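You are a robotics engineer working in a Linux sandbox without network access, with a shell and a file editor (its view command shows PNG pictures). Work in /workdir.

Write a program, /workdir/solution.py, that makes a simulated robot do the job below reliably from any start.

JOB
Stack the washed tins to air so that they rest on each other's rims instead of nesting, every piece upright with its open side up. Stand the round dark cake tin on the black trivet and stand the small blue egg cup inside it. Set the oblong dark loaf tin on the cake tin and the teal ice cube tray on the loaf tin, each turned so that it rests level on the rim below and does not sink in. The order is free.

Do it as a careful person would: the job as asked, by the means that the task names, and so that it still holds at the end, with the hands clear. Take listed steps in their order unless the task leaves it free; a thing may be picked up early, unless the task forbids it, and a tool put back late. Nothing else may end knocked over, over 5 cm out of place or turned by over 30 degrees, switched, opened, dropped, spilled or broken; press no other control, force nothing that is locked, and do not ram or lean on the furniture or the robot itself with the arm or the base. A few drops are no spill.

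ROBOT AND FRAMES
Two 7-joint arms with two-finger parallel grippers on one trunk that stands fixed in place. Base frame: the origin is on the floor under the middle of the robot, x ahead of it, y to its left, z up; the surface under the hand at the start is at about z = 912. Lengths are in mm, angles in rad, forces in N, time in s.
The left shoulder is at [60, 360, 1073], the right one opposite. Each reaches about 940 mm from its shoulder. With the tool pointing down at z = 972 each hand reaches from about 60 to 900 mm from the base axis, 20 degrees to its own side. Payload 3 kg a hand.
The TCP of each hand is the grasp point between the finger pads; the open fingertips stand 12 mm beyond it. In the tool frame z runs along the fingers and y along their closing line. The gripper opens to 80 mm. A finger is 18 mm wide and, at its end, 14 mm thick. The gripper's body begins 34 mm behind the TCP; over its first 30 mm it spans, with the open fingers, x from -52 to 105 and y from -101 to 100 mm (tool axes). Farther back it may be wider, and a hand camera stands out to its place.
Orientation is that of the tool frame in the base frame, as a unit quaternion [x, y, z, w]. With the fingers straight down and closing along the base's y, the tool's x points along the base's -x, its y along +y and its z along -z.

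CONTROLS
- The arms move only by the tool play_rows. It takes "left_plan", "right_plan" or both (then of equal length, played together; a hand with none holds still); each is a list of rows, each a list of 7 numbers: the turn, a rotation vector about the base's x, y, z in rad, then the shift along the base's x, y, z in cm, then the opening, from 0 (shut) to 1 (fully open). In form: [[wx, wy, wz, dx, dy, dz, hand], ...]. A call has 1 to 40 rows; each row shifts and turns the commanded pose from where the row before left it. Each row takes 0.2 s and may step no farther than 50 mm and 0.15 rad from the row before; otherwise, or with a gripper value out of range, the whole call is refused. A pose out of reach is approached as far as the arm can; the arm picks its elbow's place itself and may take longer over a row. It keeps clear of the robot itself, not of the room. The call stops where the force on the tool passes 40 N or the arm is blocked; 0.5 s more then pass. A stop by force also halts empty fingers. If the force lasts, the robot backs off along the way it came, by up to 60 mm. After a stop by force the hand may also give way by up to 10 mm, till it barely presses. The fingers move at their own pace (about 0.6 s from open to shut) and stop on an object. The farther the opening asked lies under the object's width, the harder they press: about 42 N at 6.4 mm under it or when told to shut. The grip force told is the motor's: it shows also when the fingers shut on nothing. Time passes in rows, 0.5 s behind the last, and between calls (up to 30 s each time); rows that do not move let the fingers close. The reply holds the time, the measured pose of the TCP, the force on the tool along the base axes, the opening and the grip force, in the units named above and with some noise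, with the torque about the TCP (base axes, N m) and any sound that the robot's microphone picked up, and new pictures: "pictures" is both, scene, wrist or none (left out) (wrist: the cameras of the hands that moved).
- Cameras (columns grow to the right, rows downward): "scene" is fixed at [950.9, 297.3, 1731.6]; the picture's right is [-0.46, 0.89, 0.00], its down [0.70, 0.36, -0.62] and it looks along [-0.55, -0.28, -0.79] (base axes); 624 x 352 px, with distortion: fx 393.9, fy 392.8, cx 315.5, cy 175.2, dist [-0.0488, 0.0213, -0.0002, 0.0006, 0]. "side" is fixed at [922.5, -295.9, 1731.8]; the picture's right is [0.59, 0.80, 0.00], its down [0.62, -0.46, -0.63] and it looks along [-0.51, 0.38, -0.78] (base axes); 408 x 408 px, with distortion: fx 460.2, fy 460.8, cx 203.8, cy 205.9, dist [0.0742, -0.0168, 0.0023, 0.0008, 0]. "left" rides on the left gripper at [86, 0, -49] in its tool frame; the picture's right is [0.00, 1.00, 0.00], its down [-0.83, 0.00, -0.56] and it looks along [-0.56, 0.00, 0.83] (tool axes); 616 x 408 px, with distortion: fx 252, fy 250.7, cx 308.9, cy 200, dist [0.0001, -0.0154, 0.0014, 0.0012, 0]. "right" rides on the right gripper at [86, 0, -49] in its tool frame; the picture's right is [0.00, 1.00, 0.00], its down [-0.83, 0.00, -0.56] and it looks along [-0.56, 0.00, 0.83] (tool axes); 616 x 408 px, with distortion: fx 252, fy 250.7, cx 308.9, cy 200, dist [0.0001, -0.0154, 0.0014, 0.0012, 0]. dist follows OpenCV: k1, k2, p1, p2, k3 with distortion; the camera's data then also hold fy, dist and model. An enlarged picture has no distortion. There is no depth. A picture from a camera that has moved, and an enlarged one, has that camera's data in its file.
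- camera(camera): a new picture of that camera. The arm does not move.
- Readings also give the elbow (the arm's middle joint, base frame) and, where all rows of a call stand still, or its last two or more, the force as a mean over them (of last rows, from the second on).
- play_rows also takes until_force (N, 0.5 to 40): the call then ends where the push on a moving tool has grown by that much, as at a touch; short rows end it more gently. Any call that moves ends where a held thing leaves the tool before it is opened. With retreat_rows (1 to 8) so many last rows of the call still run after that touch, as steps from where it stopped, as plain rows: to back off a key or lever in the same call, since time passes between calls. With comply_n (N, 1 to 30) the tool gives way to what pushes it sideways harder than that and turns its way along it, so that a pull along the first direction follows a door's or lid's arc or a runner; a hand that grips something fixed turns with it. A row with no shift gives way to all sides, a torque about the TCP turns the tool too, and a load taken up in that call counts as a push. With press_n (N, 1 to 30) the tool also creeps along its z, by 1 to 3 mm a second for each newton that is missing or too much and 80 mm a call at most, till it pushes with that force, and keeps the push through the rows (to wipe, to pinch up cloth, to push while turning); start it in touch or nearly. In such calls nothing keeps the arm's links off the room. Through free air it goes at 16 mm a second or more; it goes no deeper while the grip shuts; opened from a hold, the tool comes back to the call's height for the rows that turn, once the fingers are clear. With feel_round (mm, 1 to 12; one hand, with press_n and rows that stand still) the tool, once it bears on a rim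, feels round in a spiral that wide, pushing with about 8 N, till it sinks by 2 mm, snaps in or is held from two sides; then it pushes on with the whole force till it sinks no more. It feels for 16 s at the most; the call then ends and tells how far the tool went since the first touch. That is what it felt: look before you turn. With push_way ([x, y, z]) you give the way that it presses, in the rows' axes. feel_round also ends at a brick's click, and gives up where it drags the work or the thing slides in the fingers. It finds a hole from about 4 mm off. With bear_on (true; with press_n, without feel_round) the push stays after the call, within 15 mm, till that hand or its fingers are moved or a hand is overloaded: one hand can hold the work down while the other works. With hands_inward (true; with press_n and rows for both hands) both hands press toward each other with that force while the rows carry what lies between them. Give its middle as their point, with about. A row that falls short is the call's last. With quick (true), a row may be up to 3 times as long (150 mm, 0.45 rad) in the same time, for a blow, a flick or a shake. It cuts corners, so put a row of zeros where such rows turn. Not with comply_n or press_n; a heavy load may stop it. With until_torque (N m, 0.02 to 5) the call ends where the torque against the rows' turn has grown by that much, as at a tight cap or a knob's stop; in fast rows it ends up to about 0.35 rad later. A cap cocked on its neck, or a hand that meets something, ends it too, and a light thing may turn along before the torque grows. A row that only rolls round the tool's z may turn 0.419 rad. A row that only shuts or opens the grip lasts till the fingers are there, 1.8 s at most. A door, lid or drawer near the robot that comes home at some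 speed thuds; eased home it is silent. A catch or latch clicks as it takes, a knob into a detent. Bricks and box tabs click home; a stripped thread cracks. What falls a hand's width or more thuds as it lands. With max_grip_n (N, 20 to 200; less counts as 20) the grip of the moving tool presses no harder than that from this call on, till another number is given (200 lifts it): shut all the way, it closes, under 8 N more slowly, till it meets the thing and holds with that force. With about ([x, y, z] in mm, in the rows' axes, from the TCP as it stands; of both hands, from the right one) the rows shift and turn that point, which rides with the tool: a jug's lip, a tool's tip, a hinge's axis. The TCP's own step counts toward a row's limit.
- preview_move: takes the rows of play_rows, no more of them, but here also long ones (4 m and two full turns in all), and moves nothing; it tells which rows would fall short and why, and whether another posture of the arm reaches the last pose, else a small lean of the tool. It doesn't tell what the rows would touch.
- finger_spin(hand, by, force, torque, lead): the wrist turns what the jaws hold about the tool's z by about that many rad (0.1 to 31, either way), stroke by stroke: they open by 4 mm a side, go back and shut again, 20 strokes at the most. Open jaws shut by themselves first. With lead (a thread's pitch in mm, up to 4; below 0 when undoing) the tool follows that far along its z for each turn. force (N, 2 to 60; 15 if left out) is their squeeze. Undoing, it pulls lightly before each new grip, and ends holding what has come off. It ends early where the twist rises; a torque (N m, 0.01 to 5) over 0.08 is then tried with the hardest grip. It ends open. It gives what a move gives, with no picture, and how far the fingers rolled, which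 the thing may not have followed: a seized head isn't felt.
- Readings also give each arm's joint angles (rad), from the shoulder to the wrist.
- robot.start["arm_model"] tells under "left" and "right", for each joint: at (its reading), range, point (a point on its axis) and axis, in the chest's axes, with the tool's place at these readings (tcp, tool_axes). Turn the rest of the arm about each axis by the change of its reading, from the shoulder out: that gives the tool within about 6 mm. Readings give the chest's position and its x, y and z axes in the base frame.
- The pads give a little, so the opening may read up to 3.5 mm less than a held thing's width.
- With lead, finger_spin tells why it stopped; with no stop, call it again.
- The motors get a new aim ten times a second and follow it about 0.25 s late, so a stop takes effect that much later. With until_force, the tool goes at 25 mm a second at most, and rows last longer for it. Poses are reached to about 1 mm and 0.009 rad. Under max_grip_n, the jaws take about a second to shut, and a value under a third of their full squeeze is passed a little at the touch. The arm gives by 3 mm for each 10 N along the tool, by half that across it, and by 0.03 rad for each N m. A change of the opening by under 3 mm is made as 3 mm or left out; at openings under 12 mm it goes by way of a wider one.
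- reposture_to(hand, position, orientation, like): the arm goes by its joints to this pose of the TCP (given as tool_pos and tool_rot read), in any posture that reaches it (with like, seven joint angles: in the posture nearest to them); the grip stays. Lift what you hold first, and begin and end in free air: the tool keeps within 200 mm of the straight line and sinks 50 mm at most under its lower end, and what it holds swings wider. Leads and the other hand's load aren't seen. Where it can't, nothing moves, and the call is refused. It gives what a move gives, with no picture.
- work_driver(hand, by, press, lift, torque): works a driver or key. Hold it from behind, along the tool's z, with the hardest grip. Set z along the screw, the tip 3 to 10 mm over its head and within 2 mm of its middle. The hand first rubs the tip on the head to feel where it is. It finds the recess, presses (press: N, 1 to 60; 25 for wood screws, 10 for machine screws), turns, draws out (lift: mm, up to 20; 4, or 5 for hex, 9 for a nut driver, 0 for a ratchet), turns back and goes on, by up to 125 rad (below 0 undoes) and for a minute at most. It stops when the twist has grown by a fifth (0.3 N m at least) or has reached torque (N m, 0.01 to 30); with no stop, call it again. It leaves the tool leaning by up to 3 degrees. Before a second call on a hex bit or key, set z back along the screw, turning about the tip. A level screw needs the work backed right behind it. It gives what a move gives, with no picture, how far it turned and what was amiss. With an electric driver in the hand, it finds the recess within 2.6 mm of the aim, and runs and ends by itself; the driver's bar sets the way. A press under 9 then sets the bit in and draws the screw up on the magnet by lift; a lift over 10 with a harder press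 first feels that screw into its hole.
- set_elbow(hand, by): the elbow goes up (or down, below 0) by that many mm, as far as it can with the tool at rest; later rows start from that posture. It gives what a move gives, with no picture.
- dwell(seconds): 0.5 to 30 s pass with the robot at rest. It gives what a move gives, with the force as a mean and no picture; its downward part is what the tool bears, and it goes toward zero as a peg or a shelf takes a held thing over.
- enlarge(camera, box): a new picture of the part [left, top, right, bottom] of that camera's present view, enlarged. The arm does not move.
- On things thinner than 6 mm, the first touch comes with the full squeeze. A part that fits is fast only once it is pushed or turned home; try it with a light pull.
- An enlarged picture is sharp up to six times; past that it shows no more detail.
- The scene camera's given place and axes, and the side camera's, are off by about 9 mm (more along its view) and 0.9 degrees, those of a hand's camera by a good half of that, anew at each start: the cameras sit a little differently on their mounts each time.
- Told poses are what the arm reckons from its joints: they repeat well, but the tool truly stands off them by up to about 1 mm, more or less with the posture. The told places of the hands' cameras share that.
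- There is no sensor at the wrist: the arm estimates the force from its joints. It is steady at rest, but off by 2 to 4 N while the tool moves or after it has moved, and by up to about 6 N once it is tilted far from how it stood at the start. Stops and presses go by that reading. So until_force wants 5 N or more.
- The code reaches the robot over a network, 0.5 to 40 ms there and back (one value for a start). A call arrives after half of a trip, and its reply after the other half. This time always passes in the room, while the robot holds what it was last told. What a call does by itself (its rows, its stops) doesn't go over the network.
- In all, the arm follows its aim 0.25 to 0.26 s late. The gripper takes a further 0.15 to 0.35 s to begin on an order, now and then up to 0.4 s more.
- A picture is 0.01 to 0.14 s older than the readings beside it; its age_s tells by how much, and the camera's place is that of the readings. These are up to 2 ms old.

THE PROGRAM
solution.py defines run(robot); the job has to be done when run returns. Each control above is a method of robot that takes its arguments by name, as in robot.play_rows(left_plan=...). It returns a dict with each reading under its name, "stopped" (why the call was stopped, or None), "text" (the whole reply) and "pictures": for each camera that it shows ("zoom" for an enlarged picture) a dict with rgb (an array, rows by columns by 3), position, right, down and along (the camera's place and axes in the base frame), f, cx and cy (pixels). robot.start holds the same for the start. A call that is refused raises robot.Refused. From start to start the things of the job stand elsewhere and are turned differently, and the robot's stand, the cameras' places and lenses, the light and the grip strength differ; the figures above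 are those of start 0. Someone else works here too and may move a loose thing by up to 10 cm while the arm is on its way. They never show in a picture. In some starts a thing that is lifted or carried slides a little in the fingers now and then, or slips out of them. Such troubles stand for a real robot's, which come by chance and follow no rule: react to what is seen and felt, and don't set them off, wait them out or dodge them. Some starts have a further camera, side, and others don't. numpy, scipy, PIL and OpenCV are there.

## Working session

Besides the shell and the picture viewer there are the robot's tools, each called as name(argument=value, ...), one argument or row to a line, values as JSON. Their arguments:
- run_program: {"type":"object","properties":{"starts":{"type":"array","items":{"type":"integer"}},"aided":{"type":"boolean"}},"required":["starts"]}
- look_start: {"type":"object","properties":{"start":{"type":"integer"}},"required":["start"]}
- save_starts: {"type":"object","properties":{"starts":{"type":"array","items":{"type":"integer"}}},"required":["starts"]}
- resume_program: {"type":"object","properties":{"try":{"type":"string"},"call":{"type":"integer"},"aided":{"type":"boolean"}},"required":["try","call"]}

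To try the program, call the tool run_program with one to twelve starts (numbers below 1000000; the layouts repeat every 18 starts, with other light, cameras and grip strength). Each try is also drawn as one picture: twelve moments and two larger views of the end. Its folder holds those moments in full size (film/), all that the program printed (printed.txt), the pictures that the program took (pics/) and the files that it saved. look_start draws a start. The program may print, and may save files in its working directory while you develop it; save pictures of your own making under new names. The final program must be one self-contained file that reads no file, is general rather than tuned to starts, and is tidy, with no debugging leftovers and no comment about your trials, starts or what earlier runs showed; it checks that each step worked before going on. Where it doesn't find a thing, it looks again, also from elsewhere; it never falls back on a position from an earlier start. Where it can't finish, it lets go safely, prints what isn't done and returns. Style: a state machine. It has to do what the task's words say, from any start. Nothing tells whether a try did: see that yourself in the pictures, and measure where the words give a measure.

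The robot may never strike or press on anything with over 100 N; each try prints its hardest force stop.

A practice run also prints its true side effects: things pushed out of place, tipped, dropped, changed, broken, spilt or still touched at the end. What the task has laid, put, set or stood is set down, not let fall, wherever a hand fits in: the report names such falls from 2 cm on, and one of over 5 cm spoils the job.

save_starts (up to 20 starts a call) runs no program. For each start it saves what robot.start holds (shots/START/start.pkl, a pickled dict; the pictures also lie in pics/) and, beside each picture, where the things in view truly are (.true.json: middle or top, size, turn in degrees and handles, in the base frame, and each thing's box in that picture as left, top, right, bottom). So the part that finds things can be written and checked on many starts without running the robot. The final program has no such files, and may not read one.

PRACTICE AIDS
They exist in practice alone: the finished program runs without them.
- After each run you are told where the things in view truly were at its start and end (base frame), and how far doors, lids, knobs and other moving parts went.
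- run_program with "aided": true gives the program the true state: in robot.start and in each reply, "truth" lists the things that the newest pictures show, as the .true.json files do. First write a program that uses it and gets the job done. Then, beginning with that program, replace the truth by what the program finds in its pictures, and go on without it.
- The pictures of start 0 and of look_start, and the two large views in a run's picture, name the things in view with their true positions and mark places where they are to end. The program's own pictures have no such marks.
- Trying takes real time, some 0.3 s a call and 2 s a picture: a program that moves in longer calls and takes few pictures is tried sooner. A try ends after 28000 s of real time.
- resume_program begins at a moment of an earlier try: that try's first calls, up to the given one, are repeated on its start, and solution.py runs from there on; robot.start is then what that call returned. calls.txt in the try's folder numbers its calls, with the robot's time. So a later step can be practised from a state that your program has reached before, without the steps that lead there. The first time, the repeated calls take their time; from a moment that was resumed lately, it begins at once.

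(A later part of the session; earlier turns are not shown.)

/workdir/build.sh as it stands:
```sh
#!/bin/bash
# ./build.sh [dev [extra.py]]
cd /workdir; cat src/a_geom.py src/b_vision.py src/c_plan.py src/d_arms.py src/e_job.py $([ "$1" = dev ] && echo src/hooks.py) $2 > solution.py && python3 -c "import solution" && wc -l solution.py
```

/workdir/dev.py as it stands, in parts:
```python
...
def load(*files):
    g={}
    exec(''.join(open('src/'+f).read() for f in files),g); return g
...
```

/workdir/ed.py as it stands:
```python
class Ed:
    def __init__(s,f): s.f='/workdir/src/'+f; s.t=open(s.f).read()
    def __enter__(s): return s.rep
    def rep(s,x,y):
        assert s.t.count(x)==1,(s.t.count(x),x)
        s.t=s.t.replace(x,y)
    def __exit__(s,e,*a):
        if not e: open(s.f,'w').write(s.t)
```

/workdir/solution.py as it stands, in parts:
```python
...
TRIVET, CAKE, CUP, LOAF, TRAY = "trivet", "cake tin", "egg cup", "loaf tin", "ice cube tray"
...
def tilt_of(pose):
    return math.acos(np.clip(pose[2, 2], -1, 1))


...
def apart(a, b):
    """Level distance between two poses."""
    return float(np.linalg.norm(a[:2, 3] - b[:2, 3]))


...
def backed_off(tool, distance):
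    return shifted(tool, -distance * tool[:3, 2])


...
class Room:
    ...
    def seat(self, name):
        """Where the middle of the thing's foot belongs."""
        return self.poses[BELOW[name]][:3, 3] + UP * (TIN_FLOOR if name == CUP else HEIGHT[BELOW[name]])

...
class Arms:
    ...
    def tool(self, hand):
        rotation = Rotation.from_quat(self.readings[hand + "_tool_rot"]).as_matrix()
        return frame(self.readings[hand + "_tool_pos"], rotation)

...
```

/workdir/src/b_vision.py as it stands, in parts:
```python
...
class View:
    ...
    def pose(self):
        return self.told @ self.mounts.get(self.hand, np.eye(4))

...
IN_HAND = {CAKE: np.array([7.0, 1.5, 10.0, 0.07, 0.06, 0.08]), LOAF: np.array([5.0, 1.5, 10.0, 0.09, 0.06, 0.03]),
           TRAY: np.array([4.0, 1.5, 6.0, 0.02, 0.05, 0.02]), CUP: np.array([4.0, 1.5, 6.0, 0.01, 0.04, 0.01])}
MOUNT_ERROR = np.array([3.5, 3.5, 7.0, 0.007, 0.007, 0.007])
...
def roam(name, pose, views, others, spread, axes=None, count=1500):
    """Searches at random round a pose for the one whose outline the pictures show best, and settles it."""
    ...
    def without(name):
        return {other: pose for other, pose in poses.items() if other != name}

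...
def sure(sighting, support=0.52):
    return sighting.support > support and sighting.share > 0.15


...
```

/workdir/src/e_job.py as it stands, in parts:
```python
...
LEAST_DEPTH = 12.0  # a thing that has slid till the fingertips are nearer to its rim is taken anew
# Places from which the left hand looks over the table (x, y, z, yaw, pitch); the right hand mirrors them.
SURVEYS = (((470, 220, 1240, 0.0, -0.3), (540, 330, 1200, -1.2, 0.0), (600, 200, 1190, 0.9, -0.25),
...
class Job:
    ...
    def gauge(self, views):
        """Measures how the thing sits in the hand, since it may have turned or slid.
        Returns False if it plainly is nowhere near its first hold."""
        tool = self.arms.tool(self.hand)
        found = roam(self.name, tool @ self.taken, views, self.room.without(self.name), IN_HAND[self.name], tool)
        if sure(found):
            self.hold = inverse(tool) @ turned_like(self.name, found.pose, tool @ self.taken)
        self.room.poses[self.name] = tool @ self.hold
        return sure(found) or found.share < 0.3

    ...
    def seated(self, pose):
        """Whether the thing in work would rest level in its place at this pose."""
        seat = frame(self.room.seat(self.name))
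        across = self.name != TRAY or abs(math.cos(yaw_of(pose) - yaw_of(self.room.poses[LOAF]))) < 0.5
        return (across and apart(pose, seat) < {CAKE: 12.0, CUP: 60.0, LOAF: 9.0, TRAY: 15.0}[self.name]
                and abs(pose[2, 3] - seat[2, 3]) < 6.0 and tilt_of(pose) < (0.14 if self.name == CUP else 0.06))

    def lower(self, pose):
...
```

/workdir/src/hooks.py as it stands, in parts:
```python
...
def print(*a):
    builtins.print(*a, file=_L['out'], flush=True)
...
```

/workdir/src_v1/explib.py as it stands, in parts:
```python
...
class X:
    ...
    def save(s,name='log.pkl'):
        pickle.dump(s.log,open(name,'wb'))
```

```bash
cat /tmp/bash_jobs.1000/de70aeff19b0/stdout /tmp/bash_jobs.1000/de70aeff19b0/stderr
```

```text
57 0 0.88 11.6 z 939.6 | 10 0.88 11.8 z 939.3 | 12 0.88 11.8 z 939.3 | 20 0.88 12.0 z 939.2 | 22 0.88 12.0 z 939.1 | 
63 0 0.46 -2.4 z 1049.4 | 10 0.65 16.2 z 1031.8 | 12 0.64 16.4 z 1031.6 | 20 0.74 23.3 z 1023.9 | 22 0.74 23.5 z 1023.6 | 
69 0 0.72 18.9 z 941.0 | 10 0.74 19.3 z 940.6 | 12 0.74 19.6 z 940.2 | 20 0.74 19.9 z 939.8 | 22 0.73 20.1 z 939.6 | 
72 0 0.70 19.9 z 964.0 | 10 0.71 20.0 z 963.9 | 12 0.71 20.9 z 962.8 | 20 0.72 21.4 z 962.2 | 22 0.73 21.5 z 962.1 | 
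76 0 0.71 18.8 z 941.0 | 10 0.74 19.6 z 940.1 | 12 0.74 19.6 z 940.1 | 20 0.75 20.2 z 939.4 | 22 0.75 20.4 z 939.2 | 
80 0 0.54 0.1 z 983.9 | 10 0.72 19.1 z 965.6 | 12 0.72 19.2 z 965.5 | 20 0.72 20.7 z 963.7 | 22 0.72 20.8 z 963.6 | 
84 0 0.73 18.8 z 941.0 | 10 0.73 20.0 z 939.5 | 12 0.74 20.3 z 939.3 | 20 0.75 20.4 z 939.1 | 22 0.76 20.7 z 938.8 | 
92 0 0.73 19.2 z 940.5 | 10 0.75 19.8 z 939.8 | 12 0.76 20.0 z 939.6 | 20 0.77 20.4 z 939.1 | 22 0.76 20.5 z 939.0 | 
cake (0,) 0 115 sup 0.76 min 0.63 sd [0.9 1.  1.4 0.7] max [3.1 3.4 6.2 3. ] n>5 2
cake (0, 2) 0.003 115 sup 0.76 min 0.67 sd [1.  0.9 1.3 0.6] max [4.4 3.3 6.9 1.4] n>5 1
cake (0, 1, 3) 0.0 115 sup 0.76 min 0.67 sd [0.9 0.9 1.3 0.6] max [4.  4.1 6.2 1.9] n>5 1
cake (0, 1, 3) 0.002 115 sup 0.76 min 0.67 sd [0.9 0.9 1.2 0.5] max [3.3 3.3 3.2 1.4] n>5 0
cake (0, 1, 3) 0.004 115 sup 0.76 min 0.67 sd [0.9 0.9 1.1 0.5] max [3.3 3.3 3.2 1.4] n>5 0
egg  (0,) 0 118 sup 0.81 min 0.54 sd [1.1 1.3 0.9 0.8] max [3.  5.5 3.9 3.4] n>5 1
egg  (0, 2) 0.003 118 sup 0.81 min 0.54 sd [1.1 1.3 0.9 0.8] max [3.  5.5 3.9 3.4] n>5 1
egg  (0, 1, 3) 0.0 118 sup 0.82 min 0.54 sd [1.2 1.3 1.  0.8] max [3.6 5.9 3.9 3. ] n>5 1
egg  (0, 1, 3) 0.002 118 sup 0.81 min 0.54 sd [1.2 1.3 0.9 0.8] max [3.6 5.9 3.9 3. ] n>5 1
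egg  (0, 1, 3) 0.004 118 sup 0.81 min 0.54 sd [1.1 1.3 0.9 0.8] max [3.  5.5 3.9 3.4] n>5 1
loaf (0,) 0 114 sup 0.75 min 0.60 sd [1.1 1.3 1.3 1.2] max [6.  4.9 6.8 8. ] n>5 3
loaf (0, 2) 0.003 114 sup 0.75 min 0.60 sd [1.1 1.3 1.3 1.2] max [6.  4.9 6.8 8. ] n>5 3
loaf (0, 1, 3) 0.0 114 sup 0.75 min 0.60 sd [0.9 1.4 1.2 1.2] max [2.3 5.8 5.1 5.5] n>5 3
loaf (0, 1, 3) 0.002 114 sup 0.75 min 0.60 sd [0.9 1.3 1.2 1. ] max [2.3 4.3 6.  2.7] n>5 2
loaf (0, 1, 3) 0.004 114 sup 0.75 min 0.60 sd [1.1 1.3 1.3 1.2] max [6.  4.9 6.8 8. ] n>5 3
ice  (0,) 0 118 sup 0.78 min 0.45 sd [0.8 1.3 2.8 0.5] max [ 2.4  3.6 30.2  1.6] n>5 1
ice  (0, 2) 0.003 118 sup 0.78 min 0.65 sd [0.9 1.3 1.2 0.6] max [ 3.5  3.6 10.9  4.4] n>5 1
ice  (0, 1, 3) 0.0 118 sup 0.78 min 0.65 sd [0.9 1.4 1.2 0.6] max [ 3.7  3.6 10.6  4.6] n>5 1
ice  (0, 1, 3) 0.002 118 sup 0.78 min 0.65 sd [0.9 1.3 1.2 0.6] max [ 3.5  3.6 10.9  4.4] n>5 1
ice  (0, 1, 3) 0.004 118 sup 0.78 min 0.65 sd [0.9 1.3 1.2 0.6] max [ 3.5  3.6 10.9  4.4] n>5 1

real	10m23.298s
user	18m3.790s
sys	0m12.399s
```

```bash
cd /workdir && python3 - <<'E'
from ed import Ed
with Ed('b_vision.py') as rep:
    rep("CUP: np.array([4.0, 1.5, 6.0, 0.01, 0.04, 0.01])}","CUP: np.array([4.0, 1.5, 6.0, 0.025, 0.04, 0.01])}")
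with Ed('e_job.py') as rep:
    rep("""        tool = self.arms.tool(self.hand)
        found = roam(self.name, tool @ self.taken, views, self.room.without(self.name), IN_HAND[self.name], tool)
        if sure(found):
""","""        tool, others = self.arms.tool(self.hand), self.room.without(self.name)
        sightings = {slide: roam(self.name, backed_off(tool, -slide) @ self.taken, views, others,
                                 IN_HAND[self.name], tool) for slide in SLIDES}
        found = sightings[max(SLIDES, key=lambda slide: sightings[slide].support - 0.002 * slide)]
        if sure(found):
""")
    rep("""        return (across and apart(pose, seat) < {CAKE: 12.0, CUP: 60.0, LOAF: 9.0, TRAY: 15.0}[self.name]
                and abs(pose[2, 3] - seat[2, 3]) < 6.0 and tilt_of(pose) < (0.14 if self.name == CUP else 0.06))
""","""        aside, above, tilt = LEEWAY[self.name]
        return across and apart(pose, seat) < aside and abs(pose[2, 3] - seat[2, 3]) < above and tilt_of(pose) < tilt
""")
    rep("""# Places from which""","""SLIDES = (0.0, 10.0, 20.0)  # a held thing is looked for as if it had slid so far along the fingers
# How far off its seat a thing may seem to rest: aside, in height and in tilt.
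LEEWAY = {CAKE: (12.0, 6.0, 0.06), CUP: (60.0, 8.0, 0.14), LOAF: (9.0, 6.0, 0.06), TRAY: (15.0, 6.0, 0.06)}
# Places from which""")
E
./build.sh && awk 'length>120' solution.py && diff solution_clean_v1.py solution.py; python3 replay100.py solution | cut -c1-110; md5sum solution.py; cp solution.py solution_clean_v2.py
```

```text
1462 solution.py
440c440
<            TRAY: np.array([4.0, 1.5, 6.0, 0.02, 0.05, 0.02]), CUP: np.array([4.0, 1.5, 6.0, 0.01, 0.04, 0.01])}
---
>            TRAY: np.array([4.0, 1.5, 6.0, 0.02, 0.05, 0.02]), CUP: np.array([4.0, 1.5, 6.0, 0.025, 0.04, 0.01])}
1084a1085,1087
> SLIDES = (0.0, 10.0, 20.0)  # a held thing is looked for as if it had slid so far along the fingers
> # How far off its seat a thing may seem to rest: aside, in height and in tilt.
> LEEWAY = {CAKE: (12.0, 6.0, 0.06), CUP: (60.0, 8.0, 0.14), LOAF: (9.0, 6.0, 0.06), TRAY: (15.0, 6.0, 0.06)}
1218,1219c1221,1224
<         tool = self.arms.tool(self.hand)
<         found = roam(self.name, tool @ self.taken, views, self.room.without(self.name), IN_HAND[self.name], tool)
---
>         tool, others = self.arms.tool(self.hand), self.room.without(self.name)
>         sightings = {slide: roam(self.name, backed_off(tool, -slide) @ self.taken, views, others,
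>                                  IN_HAND[self.name], tool) for slide in SLIDES}
>         found = sightings[max(SLIDES, key=lambda slide: sightings[slide].support - 0.002 * slide)]
1236,1237c1241,1242
<         return (across and apart(pose, seat) < {CAKE: 12.0, CUP: 60.0, LOAF: 9.0, TRAY: 15.0}[self.name]
<                 and abs(pose[2, 3] - seat[2, 3]) < 6.0 and tilt_of(pose) < (0.14 if self.name == CUP else 0.06))
---
>         aside, above, tilt = LEEWAY[self.name]
>         return across and apart(pose, seat) < aside and abs(pose[2, 3] - seat[2, 3]) < above and tilt_of(pose) < tilt
0.8374276826254581 [ 556.032561   -386.52230631  912.17232715]
taken [-10.48652273   1.16454601  46.34559437]
57 now sup 0.88 share 0.96 [ 1.2 -0.4 11.6] [0.4 1.  0.1] foot [ 559.1 -389.1  939.6] depth 15.1 | 57 wide sup
63 now sup 0.46 share 0.80 [-0.7  0.2 -2.4] [ 0.   1.5 -0. ] foot [ 695.8   69.4 1049.4] depth 28.7 | 63 wide 
69 now sup 0.72 share 0.76 [ 1.7 -0.9 18.9] [0.7 1.8 0.1] foot [699.   70.8 941. ] depth 7.9 | 69 wide sup 0.8
72 now sup 0.70 share 0.86 [ 0.4 -0.9 19.9] [0.7 1.4 0.1] foot [697.3  70.3 964. ] depth 6.8 | 72 wide sup 0.8
76 now sup 0.71 share 0.78 [ 1.7 -0.6 18.8] [0.5 1.6 0.1] foot [700.1  70.  941. ] depth 8.0 | 76 wide sup 0.8
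80 now sup 0.54 share 0.58 [-1.6 -0.8  0.1] [0.2 0.6 0. ] foot [693.2  68.1 983.9] depth 26.0 | 80 wide sup 0.
84 now sup 0.73 share 0.78 [ 2.  -0.8 18.8] [0.6 2.  0.1] foot [701.5  69.5 941. ] depth 8.0 | 84 wide sup 0.8
87 now sup 0.51 share 0.60 [-0.1 -0.9 -0.7] [0.1 1.1 0. ] foot [696.   67.6 984.7] depth 27.0 | 87 wide sup 0.
92 now sup 0.73 share 0.76 [ 1.3 -0.9 19.2] [0.7 1.6 0.1] foot [700.8  69.5 940.5] depth 7.6 | 92 wide sup 0.8
95 now sup 0.54 share 0.58 [-1.2 -1.1 -0. ] [0.2 0.6 0. ] foot [694.1  67.7 983.7] depth 26.2 | 95 wide sup 0.
77ccb43c9342e678794475a5bed28915  solution.py
```

run_program(
  starts=[112,113,114,115,116,117,118,119,120,121,122,123],
)

```text
start 112: the program ran to its end; ended at 213 s after 110 calls; force stops 0; side effects: none; picture: runs/020_start112/film.png
truly, at the start (base frame, mm): cake tin middle [530.0, 50.0, 949.0], turned 0.0 degrees; trivet middle [740.0, 50.0, 921.0], turned -90.0 degrees; egg cup middle [532.0, -247.0, 943.0], turned 3.0 degrees; loaf tin middle [528.0, 273.0, 947.0], turned -178.0 degrees; ice cube tray middle [580.0, -140.0, 928.0], turned 0.0 degrees; tea towel middle [618.0, 550.0, 915.0], its own corners [[493.0, 392.0, 913.0], [498.0, 393.0, 915.0], [497.0, 400.0, 916.0], [497.0, 405.0, 918.0]], 26% lying open
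truly, at the end (base frame, mm): cake tin middle [738.0, 47.0, 967.0], turned -1.0 degrees; trivet middle [740.0, 50.0, 921.0], turned -90.0 degrees; egg cup middle [699.0, 21.0, 965.0], turned -27.0 degrees; loaf tin middle [739.0, 45.0, 1040.0], turned -163.0 degrees; ice cube tray middle [737.0, 47.0, 1091.0], turned -72.0 degrees
truly, parts that move: top left unit drawer slides from 0 (shut) to 600 (open) mm: 0 at the start, 0 to 0 on the way, 0 at the end; dial turns from 0 (shut) to 355 (open) degrees: 0 at the start, 0 to 0 on the way, 0 at the end; second left unit drawer slides from 0 (shut) to 600 (open) mm: 0 at the start, 0 to 0 on the way, 0 at the end
cake tin: in place
egg cup: in place
loaf tin: in place
ice cube tray: in place

start 113: the program ran to its end; ended at 223 s after 110 calls; force stops 0; side effects: none; picture: runs/020_start113/film.png
truly, at the start (base frame, mm): cake tin middle [530.0, 0.0, 949.0], turned 0.0 degrees; trivet middle [740.0, 0.0, 921.0], turned -90.0 degrees; egg cup middle [780.0, -466.0, 943.0], turned 20.0 degrees; loaf tin middle [600.0, 220.0, 947.0], turned 0.0 degrees; ice cube tray middle [534.0, -200.0, 928.0], turned 12.0 degrees; tea towel middle [618.0, 500.0, 915.0], its own corners [[493.0, 342.0, 913.0], [498.0, 343.0, 915.0], [497.0, 350.0, 916.0], [498.0, 354.0, 918.0]], 26% lying open
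truly, at the end (base frame, mm): cake tin middle [736.0, -2.0, 967.0], turned 11.0 degrees; trivet middle [740.0, 0.0, 921.0], turned -90.0 degrees; egg cup middle [712.0, -19.0, 965.0], turned 80.0 degrees; loaf tin middle [736.0, -1.0, 1040.0], turned -59.0 degrees; ice cube tray middle [735.0, 1.0, 1091.0], turned 30.0 degrees
truly, parts that move: top left unit drawer slides from 0 (shut) to 600 (open) mm: 0 at the start, 0 to 0 on the way, 0 at the end; dial turns from 0 (shut) to 355 (open) degrees: 0 at the start, 0 to 0 on the way, 0 at the end
cake tin: in place
egg cup: in place
loaf tin: in place
ice cube tray: in place

start 114: the program ran to its end; ended at 227 s after 110 calls; force stops 0; side effects: none; picture: runs/020_start114/film.png
truly, at the start (base frame, mm): cake tin middle [530.0, 100.0, 949.0], turned 0.0 degrees; trivet middle [740.0, 100.0, 921.0], turned -90.0 degrees; egg cup middle [467.0, -329.0, 943.0], turned -71.0 degrees; loaf tin middle [631.0, 323.0, 947.0], turned 158.0 degrees; ice cube tray middle [580.0, -90.0, 928.0], turned 0.0 degrees; tea towel middle [618.0, 600.0, 915.0], its own corners [[493.0, 442.0, 913.0], [498.0, 443.0, 915.0], [497.0, 450.0, 916.0], [498.0, 454.0, 918.0]], 26% lying open
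truly, at the end (base frame, mm): cake tin middle [738.0, 98.0, 967.0], turned -5.0 degrees; trivet middle [740.0, 100.0, 921.0], turned -90.0 degrees; egg cup middle [697.0, 71.0, 965.0], turned -11.0 degrees; loaf tin middle [736.0, 97.0, 1040.0], turned -157.0 degrees; ice cube tray middle [738.0, 99.0, 1091.0], turned -66.0 degrees
truly, parts that move: top left unit drawer slides from 0 (shut) to 600 (open) mm: 0 at the start, 0 to 0 on the way, 0 at the end; dial turns from 0 (shut) to 355 (open) degrees: 0 at the start, 0 to 0 on the way, 0 at the end
cake tin: in place
egg cup: in place
loaf tin: in place
ice cube tray: in place

start 115: the program ran to its end; ended at 274 s after 137 calls; force stops 0; side effects: none; picture: runs/020_start115/film.png
truly, at the start (base frame, mm): cake tin middle [480.0, 100.0, 949.0], turned 0.0 degrees; trivet middle [690.0, 100.0, 921.0], turned -90.0 degrees; egg cup middle [576.0, -255.0, 943.0], turned 107.0 degrees; loaf tin middle [550.0, 320.0, 947.0], turned 0.0 degrees; ice cube tray middle [516.0, -99.0, 928.0], turned 3.0 degrees; saucepan lid middle [903.0, -66.0, 1027.0], turned -130.0 degrees; saucepan middle [850.0, -130.0, 961.0], turned -130.0 degrees; flask cup middle [1000.0, -270.0, 1144.0], turned -90.0 degrees; tea towel middle [568.0, 600.0, 915.0], its own corners [[443.0, 442.0, 913.0], [448.0, 443.0, 915.0], [447.0, 450.0, 916.0], [448.0, 454.0, 918.0]], 26% lying open; vacuum flask middle [1000.0, -270.0, 1038.0], turned -90.0 degrees; colander middle [890.0, 430.0, 974.0], turned -80.0 degrees
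truly, at the end (base frame, mm): cake tin middle [692.0, 99.0, 967.0], turned -2.0 degrees; trivet middle [690.0, 100.0, 921.0], turned -90.0 degrees; egg cup middle [655.0, 74.0, 965.0], turned 137.0 degrees; loaf tin middle [691.0, 98.0, 1040.0], turned -15.0 degrees; ice cube tray middle [690.0, 100.0, 1091.0], turned 76.0 degrees
truly, parts that move: dial turns from 0 (shut) to 355 (open) degrees: 0 at the start, 0 to 0 on the way, 0 at the end
The cake tin slipped out of the fingers.
cake tin: in place
egg cup: in place
loaf tin: in place
ice cube tray: in place

start 116: the program ran to its end; ended at 225 s after 110 calls; force stops 0; side effects: none; picture: runs/020_start116/film.png
truly, at the start (base frame, mm): cake tin middle [530.0, 50.0, 949.0], turned 0.0 degrees; trivet middle [740.0, 50.0, 921.0], turned -90.0 degrees; egg cup middle [649.0, -415.0, 943.0], turned -70.0 degrees; loaf tin middle [600.0, 270.0, 947.0], turned 0.0 degrees; ice cube tray middle [532.0, -267.0, 928.0], turned -94.0 degrees
truly, at the end (base frame, mm): cake tin middle [739.0, 48.0, 967.0], turned 1.0 degrees; trivet middle [740.0, 50.0, 921.0], turned -90.0 degrees; egg cup middle [702.0, 22.0, 965.0], turned -41.0 degrees; loaf tin middle [740.0, 47.0, 1040.0], turned -105.0 degrees; ice cube tray middle [739.0, 47.0, 1091.0], turned -15.0 degrees
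truly, parts that move: top left unit drawer slides from 0 (shut) to 600 (open) mm: 0 at the start, 0 to 0 on the way, 0 at the end; dial turns from 0 (shut) to 355 (open) degrees: 0 at the start, 0 to 0 on the way, 0 at the end
cake tin: in place
egg cup: in place
loaf tin: in place
ice cube tray: in place

start 117: the program ran to its end; ended at 225 s after 110 calls; force stops 0; side effects: none; picture: runs/020_start117/film.png
truly, at the start (base frame, mm): cake tin middle [514.0, 28.0, 949.0], turned -178.0 degrees; trivet middle [740.0, 0.0, 921.0], turned -90.0 degrees; egg cup middle [557.0, -296.0, 943.0], turned -123.0 degrees; loaf tin middle [550.0, 223.0, 947.0], turned 2.0 degrees; ice cube tray middle [580.0, -190.0, 928.0], turned 0.0 degrees; tea towel middle [618.0, 500.0, 915.0], its own corners [[493.0, 342.0, 913.0], [498.0, 343.0, 915.0], [497.0, 350.0, 916.0], [498.0, 354.0, 918.0]], 26% lying open; saucepan lid middle [953.0, -166.0, 1027.0], turned -130.0 degrees; saucepan middle [900.0, -230.0, 961.0], turned -130.0 degrees; flask cup middle [1050.0, -370.0, 1144.0], turned -90.0 degrees
truly, at the end (base frame, mm): cake tin middle [741.0, 0.0, 967.0], turned -159.0 degrees; trivet middle [740.0, 0.0, 921.0], turned -90.0 degrees; egg cup middle [714.0, -18.0, 965.0], turned -124.0 degrees; loaf tin middle [742.0, 0.0, 1040.0], turned -59.0 degrees; ice cube tray middle [741.0, 1.0, 1091.0], turned 31.0 degrees
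truly, parts that move: dial turns from 0 (shut) to 355 (open) degrees: 0 at the start, 0 to 0 on the way, 0 at the end; top left unit drawer slides from 0 (shut) to 600 (open) mm: 0 at the start, 0 to 0 on the way, 0 at the end; second left unit drawer slides from 0 (shut) to 600 (open) mm: 0 at the start, 0 to 0 on the way, 0 at the end
cake tin: in place
egg cup: in place
loaf tin: in place
ice cube tray: in place

start 118: the program ran to its end; ended at 264 s after 115 calls; force stops 1, the hardest at 44 N; side effects: loaf tin tipped; picture: runs/020_start118/film.png
truly, at the start (base frame, mm): cake tin middle [530.0, 100.0, 949.0], turned 0.0 degrees; trivet middle [740.0, 100.0, 921.0], turned -90.0 degrees; egg cup middle [559.0, -387.0, 943.0], turned -159.0 degrees; loaf tin middle [632.0, 316.0, 947.0], turned 170.0 degrees; ice cube tray middle [574.0, -173.0, 928.0], turned -84.0 degrees; saucepan lid middle [953.0, -66.0, 1027.0], turned -130.0 degrees; saucepan middle [900.0, -130.0, 961.0], turned -130.0 degrees; flask cup middle [1050.0, -270.0, 1144.0], turned -90.0 degrees
truly, at the end (base frame, mm): cake tin middle [766.0, -49.0, 961.0], turned 1.0 degrees; trivet middle [740.0, 100.0, 921.0], turned -90.0 degrees; egg cup middle [726.0, -72.0, 955.0], turned -104.0 degrees; loaf tin middle [645.0, 384.0, 967.0], turned 171.0 degrees; ice cube tray middle [574.0, -173.0, 928.0], turned -84.0 degrees
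truly, parts that move: top left unit drawer slides from 0 (shut) to 600 (open) mm: 0 at the start, 0 to 0 on the way, 0 at the end; dial turns from 0 (shut) to 355 (open) degrees: 0 at the start, 0 to 0 on the way, 0 at the end
Not found yet: loaf tin
Not found yet: loaf tin
cake tin: in place
egg cup: in place
loaf tin: NOT in place
ice cube tray: NOT in place

start 119: the program ran to its end; ended at 216 s after 110 calls; force stops 0; side effects: none; picture: runs/020_start119/film.png
truly, at the start (base frame, mm): cake tin middle [480.0, 100.0, 949.0], turned 0.0 degrees; trivet middle [690.0, 100.0, 921.0], turned -90.0 degrees; egg cup middle [639.0, -386.0, 943.0], turned 122.0 degrees; loaf tin middle [550.0, 320.0, 947.0], turned 0.0 degrees; ice cube tray middle [530.0, -90.0, 928.0], turned 0.0 degrees; saucepan lid middle [903.0, -66.0, 1027.0], turned -130.0 degrees; saucepan middle [850.0, -130.0, 961.0], turned -130.0 degrees
truly, at the end (base frame, mm): cake tin middle [688.0, 98.0, 967.0], turned -5.0 degrees; trivet middle [690.0, 100.0, 921.0], turned -90.0 degrees; egg cup middle [650.0, 73.0, 965.0], turned 153.0 degrees; loaf tin middle [688.0, 96.0, 1040.0], turned -15.0 degrees; ice cube tray middle [688.0, 97.0, 1091.0], turned 75.0 degrees
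truly, parts that move: dishwasher program dial turns from 0 (shut) to 240 (open) degrees: 0 at the start, 0 to 0 on the way, 0 at the end; top left unit drawer slides from 0 (shut) to 600 (open) mm: 0 at the start, 0 to 0 on the way, 0 at the end; dial turns from 0 (shut) to 355 (open) degrees: 0 at the start, 0 to 0 on the way, 0 at the end; second left unit drawer slides from 0 (shut) to 600 (open) mm: 0 at the start, 0 to 0 on the way, 0 at the end
cake tin: in place
egg cup: in place
loaf tin: in place
ice cube tray: in place

start 120: the program ran to its end; ended at 225 s after 110 calls; force stops 0; side effects: none; picture: runs/020_start120/film.png
truly, at the start (base frame, mm): cake tin middle [480.0, 50.0, 949.0], turned 0.0 degrees; trivet middle [690.0, 50.0, 921.0], turned -90.0 degrees; egg cup middle [522.0, -274.0, 943.0], turned 92.0 degrees; loaf tin middle [567.0, 254.0, 947.0], turned -171.0 degrees; ice cube tray middle [530.0, -140.0, 928.0], turned 0.0 degrees; saucepan lid middle [903.0, -116.0, 1027.0], turned -130.0 degrees; flask cup middle [1000.0, -319.0, 1144.0], turned -90.0 degrees; saucepan middle [850.0, -180.0, 961.0], turned -130.0 degrees; vacuum flask middle [1000.0, -319.0, 1038.0], turned -90.0 degrees; tea towel middle [568.0, 550.0, 915.0], its own corners [[443.0, 392.0, 913.0], [448.0, 393.0, 915.0], [447.0, 400.0, 916.0], [447.0, 405.0, 918.0]], 26% lying open
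truly, at the end (base frame, mm): cake tin middle [690.0, 49.0, 967.0], turned 16.0 degrees; trivet middle [690.0, 50.0, 921.0], turned -90.0 degrees; egg cup middle [679.0, 38.0, 965.0], turned 122.0 degrees; loaf tin middle [690.0, 46.0, 1040.0], turned 174.0 degrees; ice cube tray middle [690.0, 47.0, 1091.0], turned 85.0 degrees
truly, parts that move: dishwasher program dial turns from 0 (shut) to 240 (open) degrees: 0 at the start, 0 to 0 on the way, 0 at the end; top left unit drawer slides from 0 (shut) to 600 (open) mm: 0 at the start, 0 to 0 on the way, 0 at the end; dial turns from 0 (shut) to 355 (open) degrees: 0 at the start, 0 to 0 on the way, 0 at the end; second left unit drawer slides from 0 (shut) to 600 (open) mm: 0 at the start, 0 to 0 on the way, 0 at the end
cake tin: in place
egg cup: in place
loaf tin: in place
ice cube tray: in place

start 121: the program ran to its end; ended at 220 s after 110 calls; force stops 0; side effects: none; picture: runs/020_start121/film.png
truly, at the start (base frame, mm): cake tin middle [473.0, 77.0, 949.0], turned -5.0 degrees; trivet middle [690.0, 50.0, 921.0], turned -90.0 degrees; egg cup middle [503.0, -429.0, 943.0], turned 34.0 degrees; loaf tin middle [569.0, 306.0, 947.0], turned 3.0 degrees; ice cube tray middle [530.0, -140.0, 928.0], turned 0.0 degrees; colander middle [890.0, 380.0, 974.0], turned -80.0 degrees; saucepan lid middle [903.0, -116.0, 1027.0], turned -130.0 degrees; tea towel middle [568.0, 550.0, 915.0], its own corners [[443.0, 392.0, 913.0], [448.0, 393.0, 915.0], [447.0, 400.0, 916.0], [448.0, 404.0, 918.0]], 26% lying open; saucepan middle [850.0, -180.0, 961.0], turned -130.0 degrees
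truly, at the end (base frame, mm): cake tin middle [687.0, 47.0, 967.0], turned 0.0 degrees; trivet middle [690.0, 50.0, 921.0], turned -90.0 degrees; egg cup middle [674.0, 41.0, 965.0], turned 64.0 degrees; loaf tin middle [686.0, 47.0, 1040.0], turned -12.0 degrees; ice cube tray middle [688.0, 47.0, 1091.0], turned 78.0 degrees
truly, parts that move: top left unit drawer slides from 0 (shut) to 600 (open) mm: 0 at the start, 0 to 0 on the way, 0 at the end; dial turns from 0 (shut) to 355 (open) degrees: 0 at the start, 0 to 0 on the way, 0 at the end
cake tin: in place
egg cup: in place
loaf tin: in place
ice cube tray: in place

start 122: the program ran to its end; ended at 282 s after 139 calls; force stops 0; side effects: none; picture: runs/020_start122/film.png
truly, at the start (base frame, mm): cake tin middle [480.0, 50.0, 949.0], turned 0.0 degrees; trivet middle [690.0, 50.0, 921.0], turned -90.0 degrees; egg cup middle [499.0, -416.0, 943.0], turned -129.0 degrees; loaf tin middle [593.0, 286.0, 947.0], turned -8.0 degrees; ice cube tray middle [529.0, -222.0, 928.0], turned -48.0 degrees; saucepan lid middle [903.0, -116.0, 1027.0], turned -130.0 degrees; saucepan middle [850.0, -180.0, 961.0], turned -130.0 degrees; flask cup middle [1000.0, -320.0, 1144.0], turned -90.0 degrees; vacuum flask middle [1000.0, -320.0, 1038.0], turned -90.0 degrees; tea towel middle [568.0, 550.0, 915.0], its own corners [[443.0, 392.0, 913.0], [448.0, 393.0, 915.0], [447.0, 400.0, 916.0], [448.0, 404.0, 918.0]], 26% lying open; colander middle [890.0, 380.0, 974.0], turned -80.0 degrees
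truly, at the end (base frame, mm): cake tin middle [689.0, 48.0, 967.0], turned 16.0 degrees; trivet middle [690.0, 50.0, 921.0], turned -90.0 degrees; egg cup middle [676.0, 41.0, 965.0], turned -93.0 degrees; loaf tin middle [689.0, 47.0, 1040.0], turned -7.0 degrees; ice cube tray middle [689.0, 46.0, 1091.0], turned -98.0 degrees
truly, parts that move: top left unit drawer slides from 0 (shut) to 600 (open) mm: 0 at the start, 0 to 0 on the way, 0 at the end; dial turns from 0 (shut) to 355 (open) degrees: 0 at the start, 0 to 0 on the way, 0 at the end
The ice cube tray slipped out of the fingers.
cake tin: in place
egg cup: in place
loaf tin: in place
ice cube tray: in place

start 123: the program ran to its end; ended at 362 s after 177 calls; force stops 0; side effects: none; picture: runs/020_start123/film.png
truly, at the start (base frame, mm): cake tin middle [530.0, 50.0, 949.0], turned 0.0 degrees; trivet middle [740.0, 50.0, 921.0], turned -90.0 degrees; egg cup middle [517.0, -338.0, 943.0], turned 169.0 degrees; loaf tin middle [600.0, 270.0, 947.0], turned 0.0 degrees; ice cube tray middle [580.0, -140.0, 928.0], turned 0.0 degrees; saucepan lid middle [953.0, -116.0, 1027.0], turned -130.0 degrees; saucepan middle [900.0, -180.0, 961.0], turned -130.0 degrees
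truly, at the end (base frame, mm): cake tin middle [739.0, 50.0, 967.0], turned 2.0 degrees; trivet middle [740.0, 50.0, 921.0], turned -90.0 degrees; egg cup middle [727.0, 60.0, 965.0], turned 138.0 degrees; loaf tin middle [742.0, 49.0, 1040.0], turned -105.0 degrees; ice cube tray middle [741.0, 48.0, 1091.0], turned -15.0 degrees
truly, parts that move: top left unit drawer slides from 0 (shut) to 600 (open) mm: 0 at the start, 0 to 0 on the way, 0 at the end; dial turns from 0 (shut) to 355 (open) degrees: 0 at the start, 0 to 0 on the way, 0 at the end; dishwasher program dial turns from 0 (shut) to 240 (open) degrees: 0 at the start, 0 to 0 on the way, 0 at the end
The egg cup slipped out of the fingers.
cake tin: in place
egg cup: in place
loaf tin: in place
ice cube tray: in place
```

View /workdir/runs/020_start118/film.png

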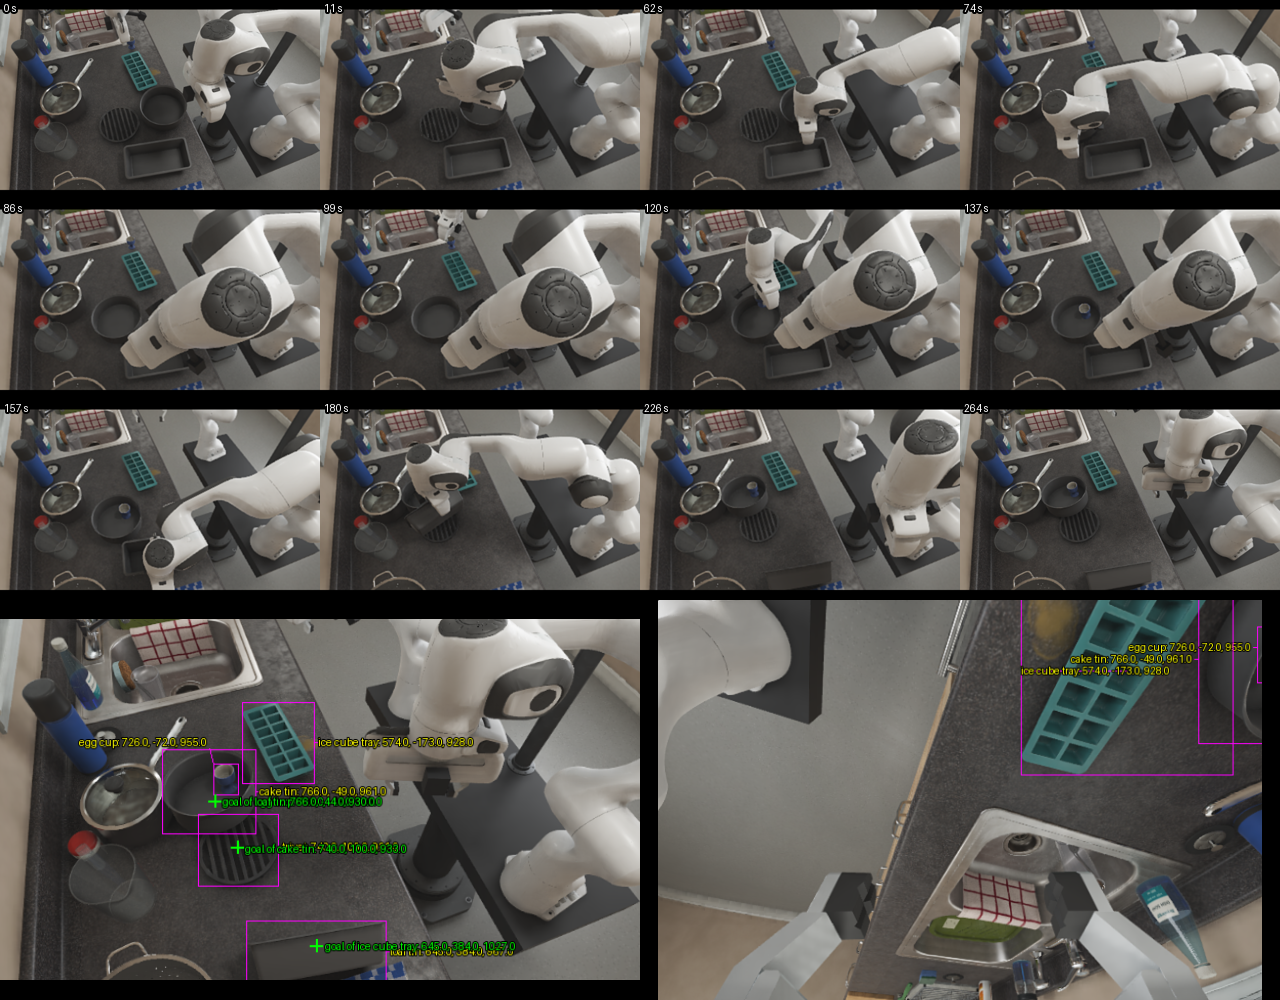

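```bash
cd /workdir; sed -n 60,115p runs/020_start118/calls.txt | tr '\n' ';'; echo; ls runs/020_start118/pics | grep png | tr '\n' ' '; ls runs/020_start118/film
```

```text
60 137.5 s camera;61 137.6 s camera;62 141.6 s play_rows;63 148.6 s play_rows;64 150.7 s play_rows;65 150.8 s camera;66 150.9 s camera;67 154.5 s play_rows;68 154.6 s camera;69 156.2 s play_rows;70 157.4 s play_rows;71 157.4 s camera;72 161.1 s play_rows;73 165.3 s play_rows;74 165.3 s camera;75 165.4 s camera;76 168.8 s play_rows;77 170.9 s play_rows;78 172.1 s play_rows;79 172.1 s camera;80 174.2 s play_rows;81 175.1 s play_rows;82 175.2 s camera;83 175.3 s camera;84 179.8 s play_rows;85 184.6 s play_rows;86 185.6 s play_rows;87 186.7 s play_rows;88 188.0 s play_rows;89 189.2 s play_rows;90 190.5 s play_rows;91 190.5 s camera;92 192.2 s play_rows;93 192.3 s camera;94 200.0 s play_rows;95 200.1 s camera;96 212.1 s play_rows;97 212.1 s camera;98 225.8 s play_rows;99 225.9 s camera;100 226.0 s camera;101 229.0 s play_rows;102 229.0 s camera;103 229.1 s camera;104 232.7 s play_rows;105 232.7 s camera;106 232.9 s camera;107 257.0 s play_rows;108 257.0 s camera;109 257.1 s camera;110 259.9 s play_rows;111 259.9 s camera;112 260.1 s camera;113 264.3 s play_rows;114 264.3 s camera;115 264.4 s camera;
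000_left.png 000_right.png 000_scene.png 000_side.png 002_left.png 003_right.png 006_left.png 007_right.png 010_left.png 011_right.png 013_left.png 014_right.png 020_left.png 021_right.png 024_right.png 027_right.png 031_left.png 032_right.png 036_right.png 043_left.png 044_right.png 050_left.png 051_right.png 054_left.png 055_right.png 058_left.png 059_right.png 064_left.png 065_right.png 069_left.png 070_right.png 076_left.png 077_right.png 082_left.png 083_right.png 085_right.png 089_right.png 092_left.png 093_right.png 098_right.png 101_left.png 102_right.png 112_right.png 114_left.png 116_left.png 119_left.png 122_left.png 123_right.png 125_left.png 126_right.png 128_left.png 129_right.png 132_left.png 133_right.png 135_left.png 136_right.png 138_left.png 139_right.png 00_0s.png
01_11s.png
02_62s.png
03_74s.png
04_86s.png
05_99s.png
06_120s.png
07_137s.png
08_157s.png
09_180s.png
10_226s.png
11_264s.png
```

```bash
cd /workdir && python3 - <<'E'
from PIL import Image, ImageDraw
import json
names=['085_right','089_right','092_left','093_right','098_right','101_left','102_right','112_right','114_left']
W,H=616,408
m=Image.new('RGB',(W*3,H*3))
for i,n in enumerate(names):
    im=Image.open(f'runs/020_start118/pics/{n}.png').convert('RGB')
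    ImageDraw.Draw(im).text((5,5),n,fill=(255,255,0))
    m.paste(im,((i%3)*W,(i//3)*H))
    d=json.load(open(f'runs/020_start118/pics/{n}.json')); print(n,d['position'],d['along'],d['right'])
m.point(lambda v:min(255,int(255*(v/255)**0.7))).save('v/m118.png')
E
```

```text
085_right [502.3, -149.5, 1312.4] [0.2469, 0.8792, -0.4074] [-0.9629, 0.2701, -0.0006]
089_right [502.5, -149.4, 1312.3] [0.2468, 0.8792, -0.4076] [-0.9629, 0.2702, -0.0004]
092_left [634.6, 122.9, 1141.0] [0.5688, 0.0603, -0.8203] [-0.3482, 0.9212, -0.1738]
093_right [598.1, -261.4, 1376.9] [0.3159, 0.826, -0.4669] [-0.9342, 0.3567, -0.001]
098_right [598.0, -261.4, 1377.0] [0.316, 0.826, -0.467] [-0.9342, 0.3568, -0.0011]
101_left [653.6, 50.6, 1138.8] [0.5638, 0.067, -0.8233] [-0.3548, 0.9197, -0.168]
102_right [598.9, -332.7, 1375.5] [0.3529, 0.8158, -0.4582] [-0.9179, 0.3968, -0.0006]
112_right [353.3, -499.4, 1319.2] [0.5613, 0.0031, -0.8276] [-0.0001, 1.0, 0.0036]
114_left [496.4, 327.3, 1281.3] [0.5413, -0.0448, -0.8397] [0.0767, 0.9971, -0.0037]
```

View /workdir/v/m118.png

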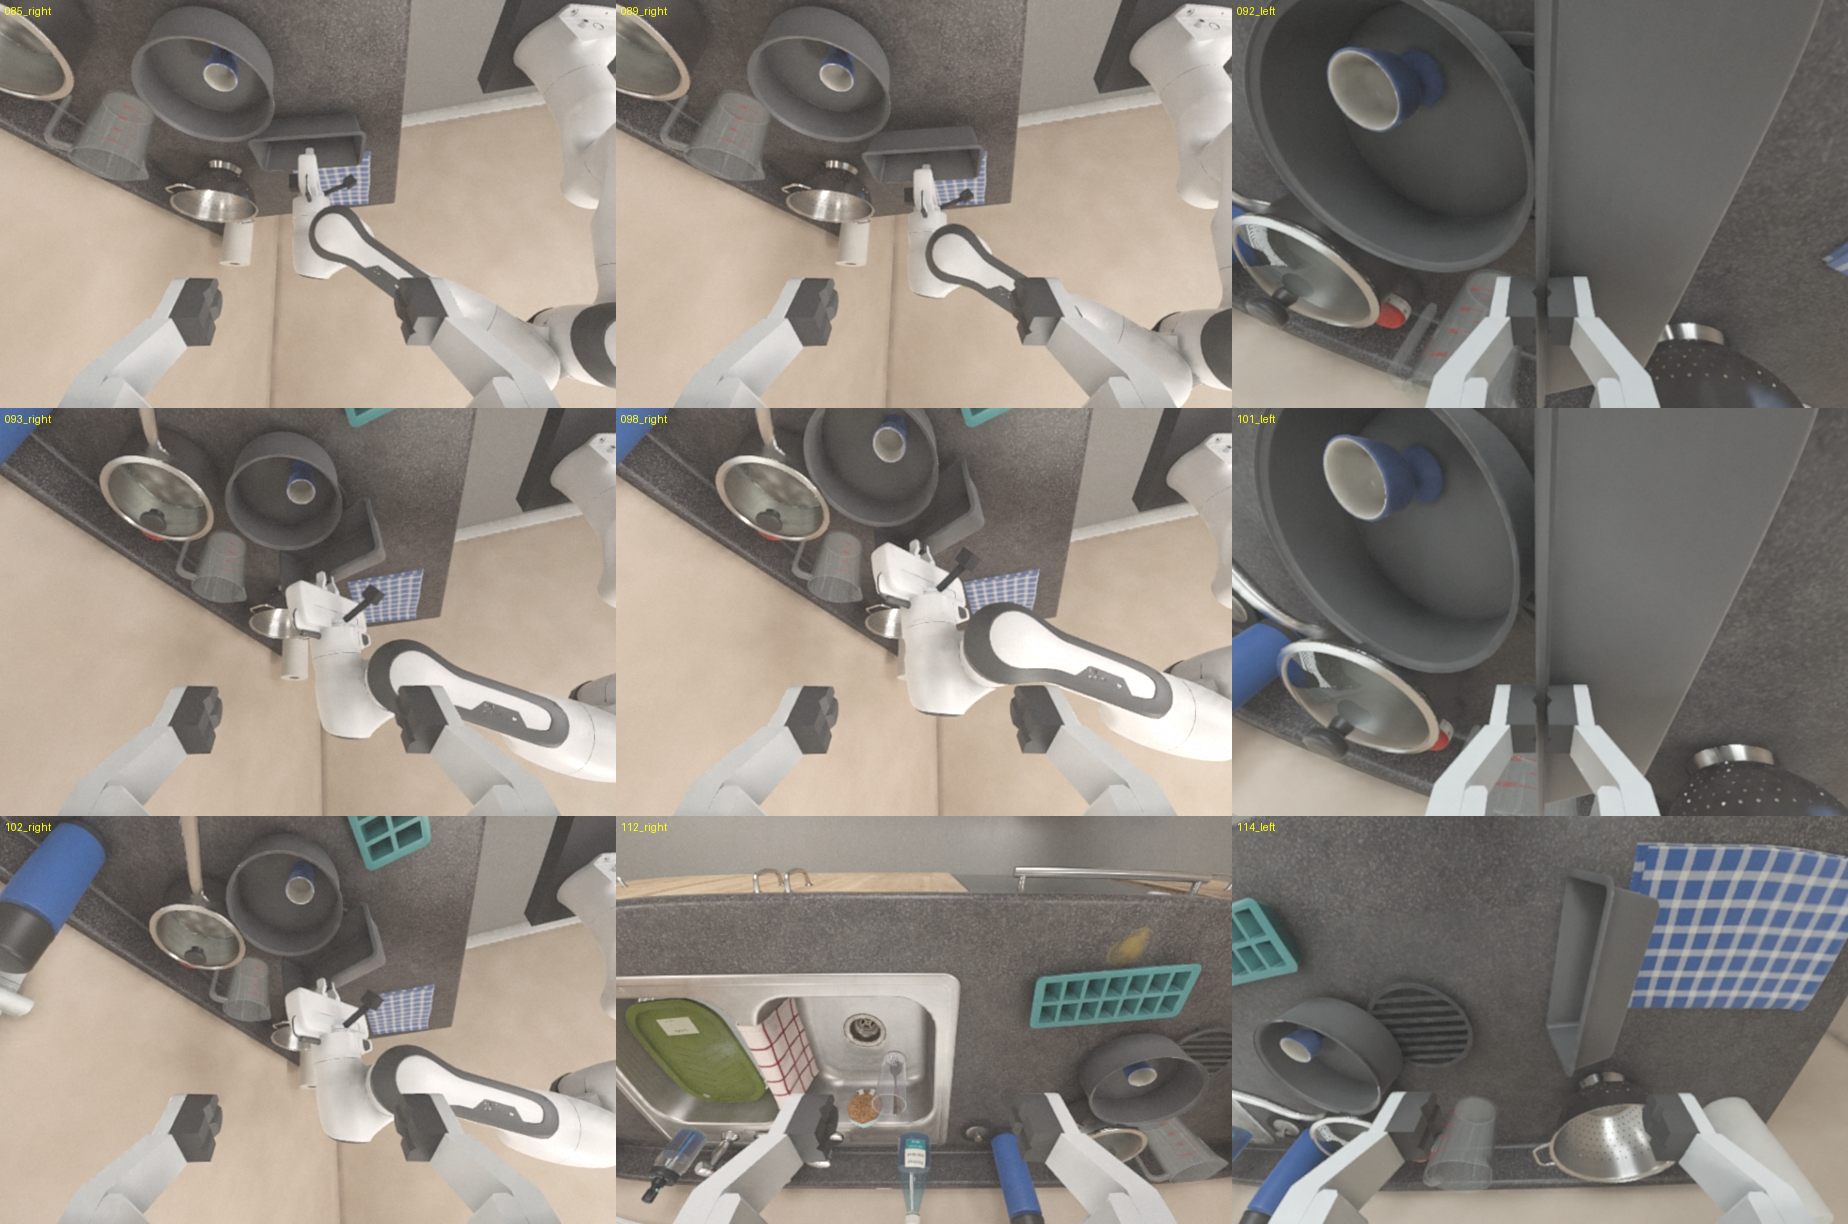

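```bash
cd /workdir
cat > solution.py <<'E'
import numpy as np
def show(r):
    print({k: r[k] for k in ('clock','left_tool_pos','left_tool_rot','left_gripper_width','left_gripper_force','left_wrist_force','left_moment') if k in r})
    for t in r.get('truth', []):
        if t['name'] in ('loaf tin','cake tin'): print({k:v for k,v in t.items() if k not in ('box','boxes')})
def run(robot):
    show(robot.start); print(robot.start.get('text','')[:500])
    show(robot.dwell(seconds=1))
    show(robot.camera(camera='right'))
    robot.camera(camera='left'); robot.camera(camera='scene')
E
```

```text
(no output)
```

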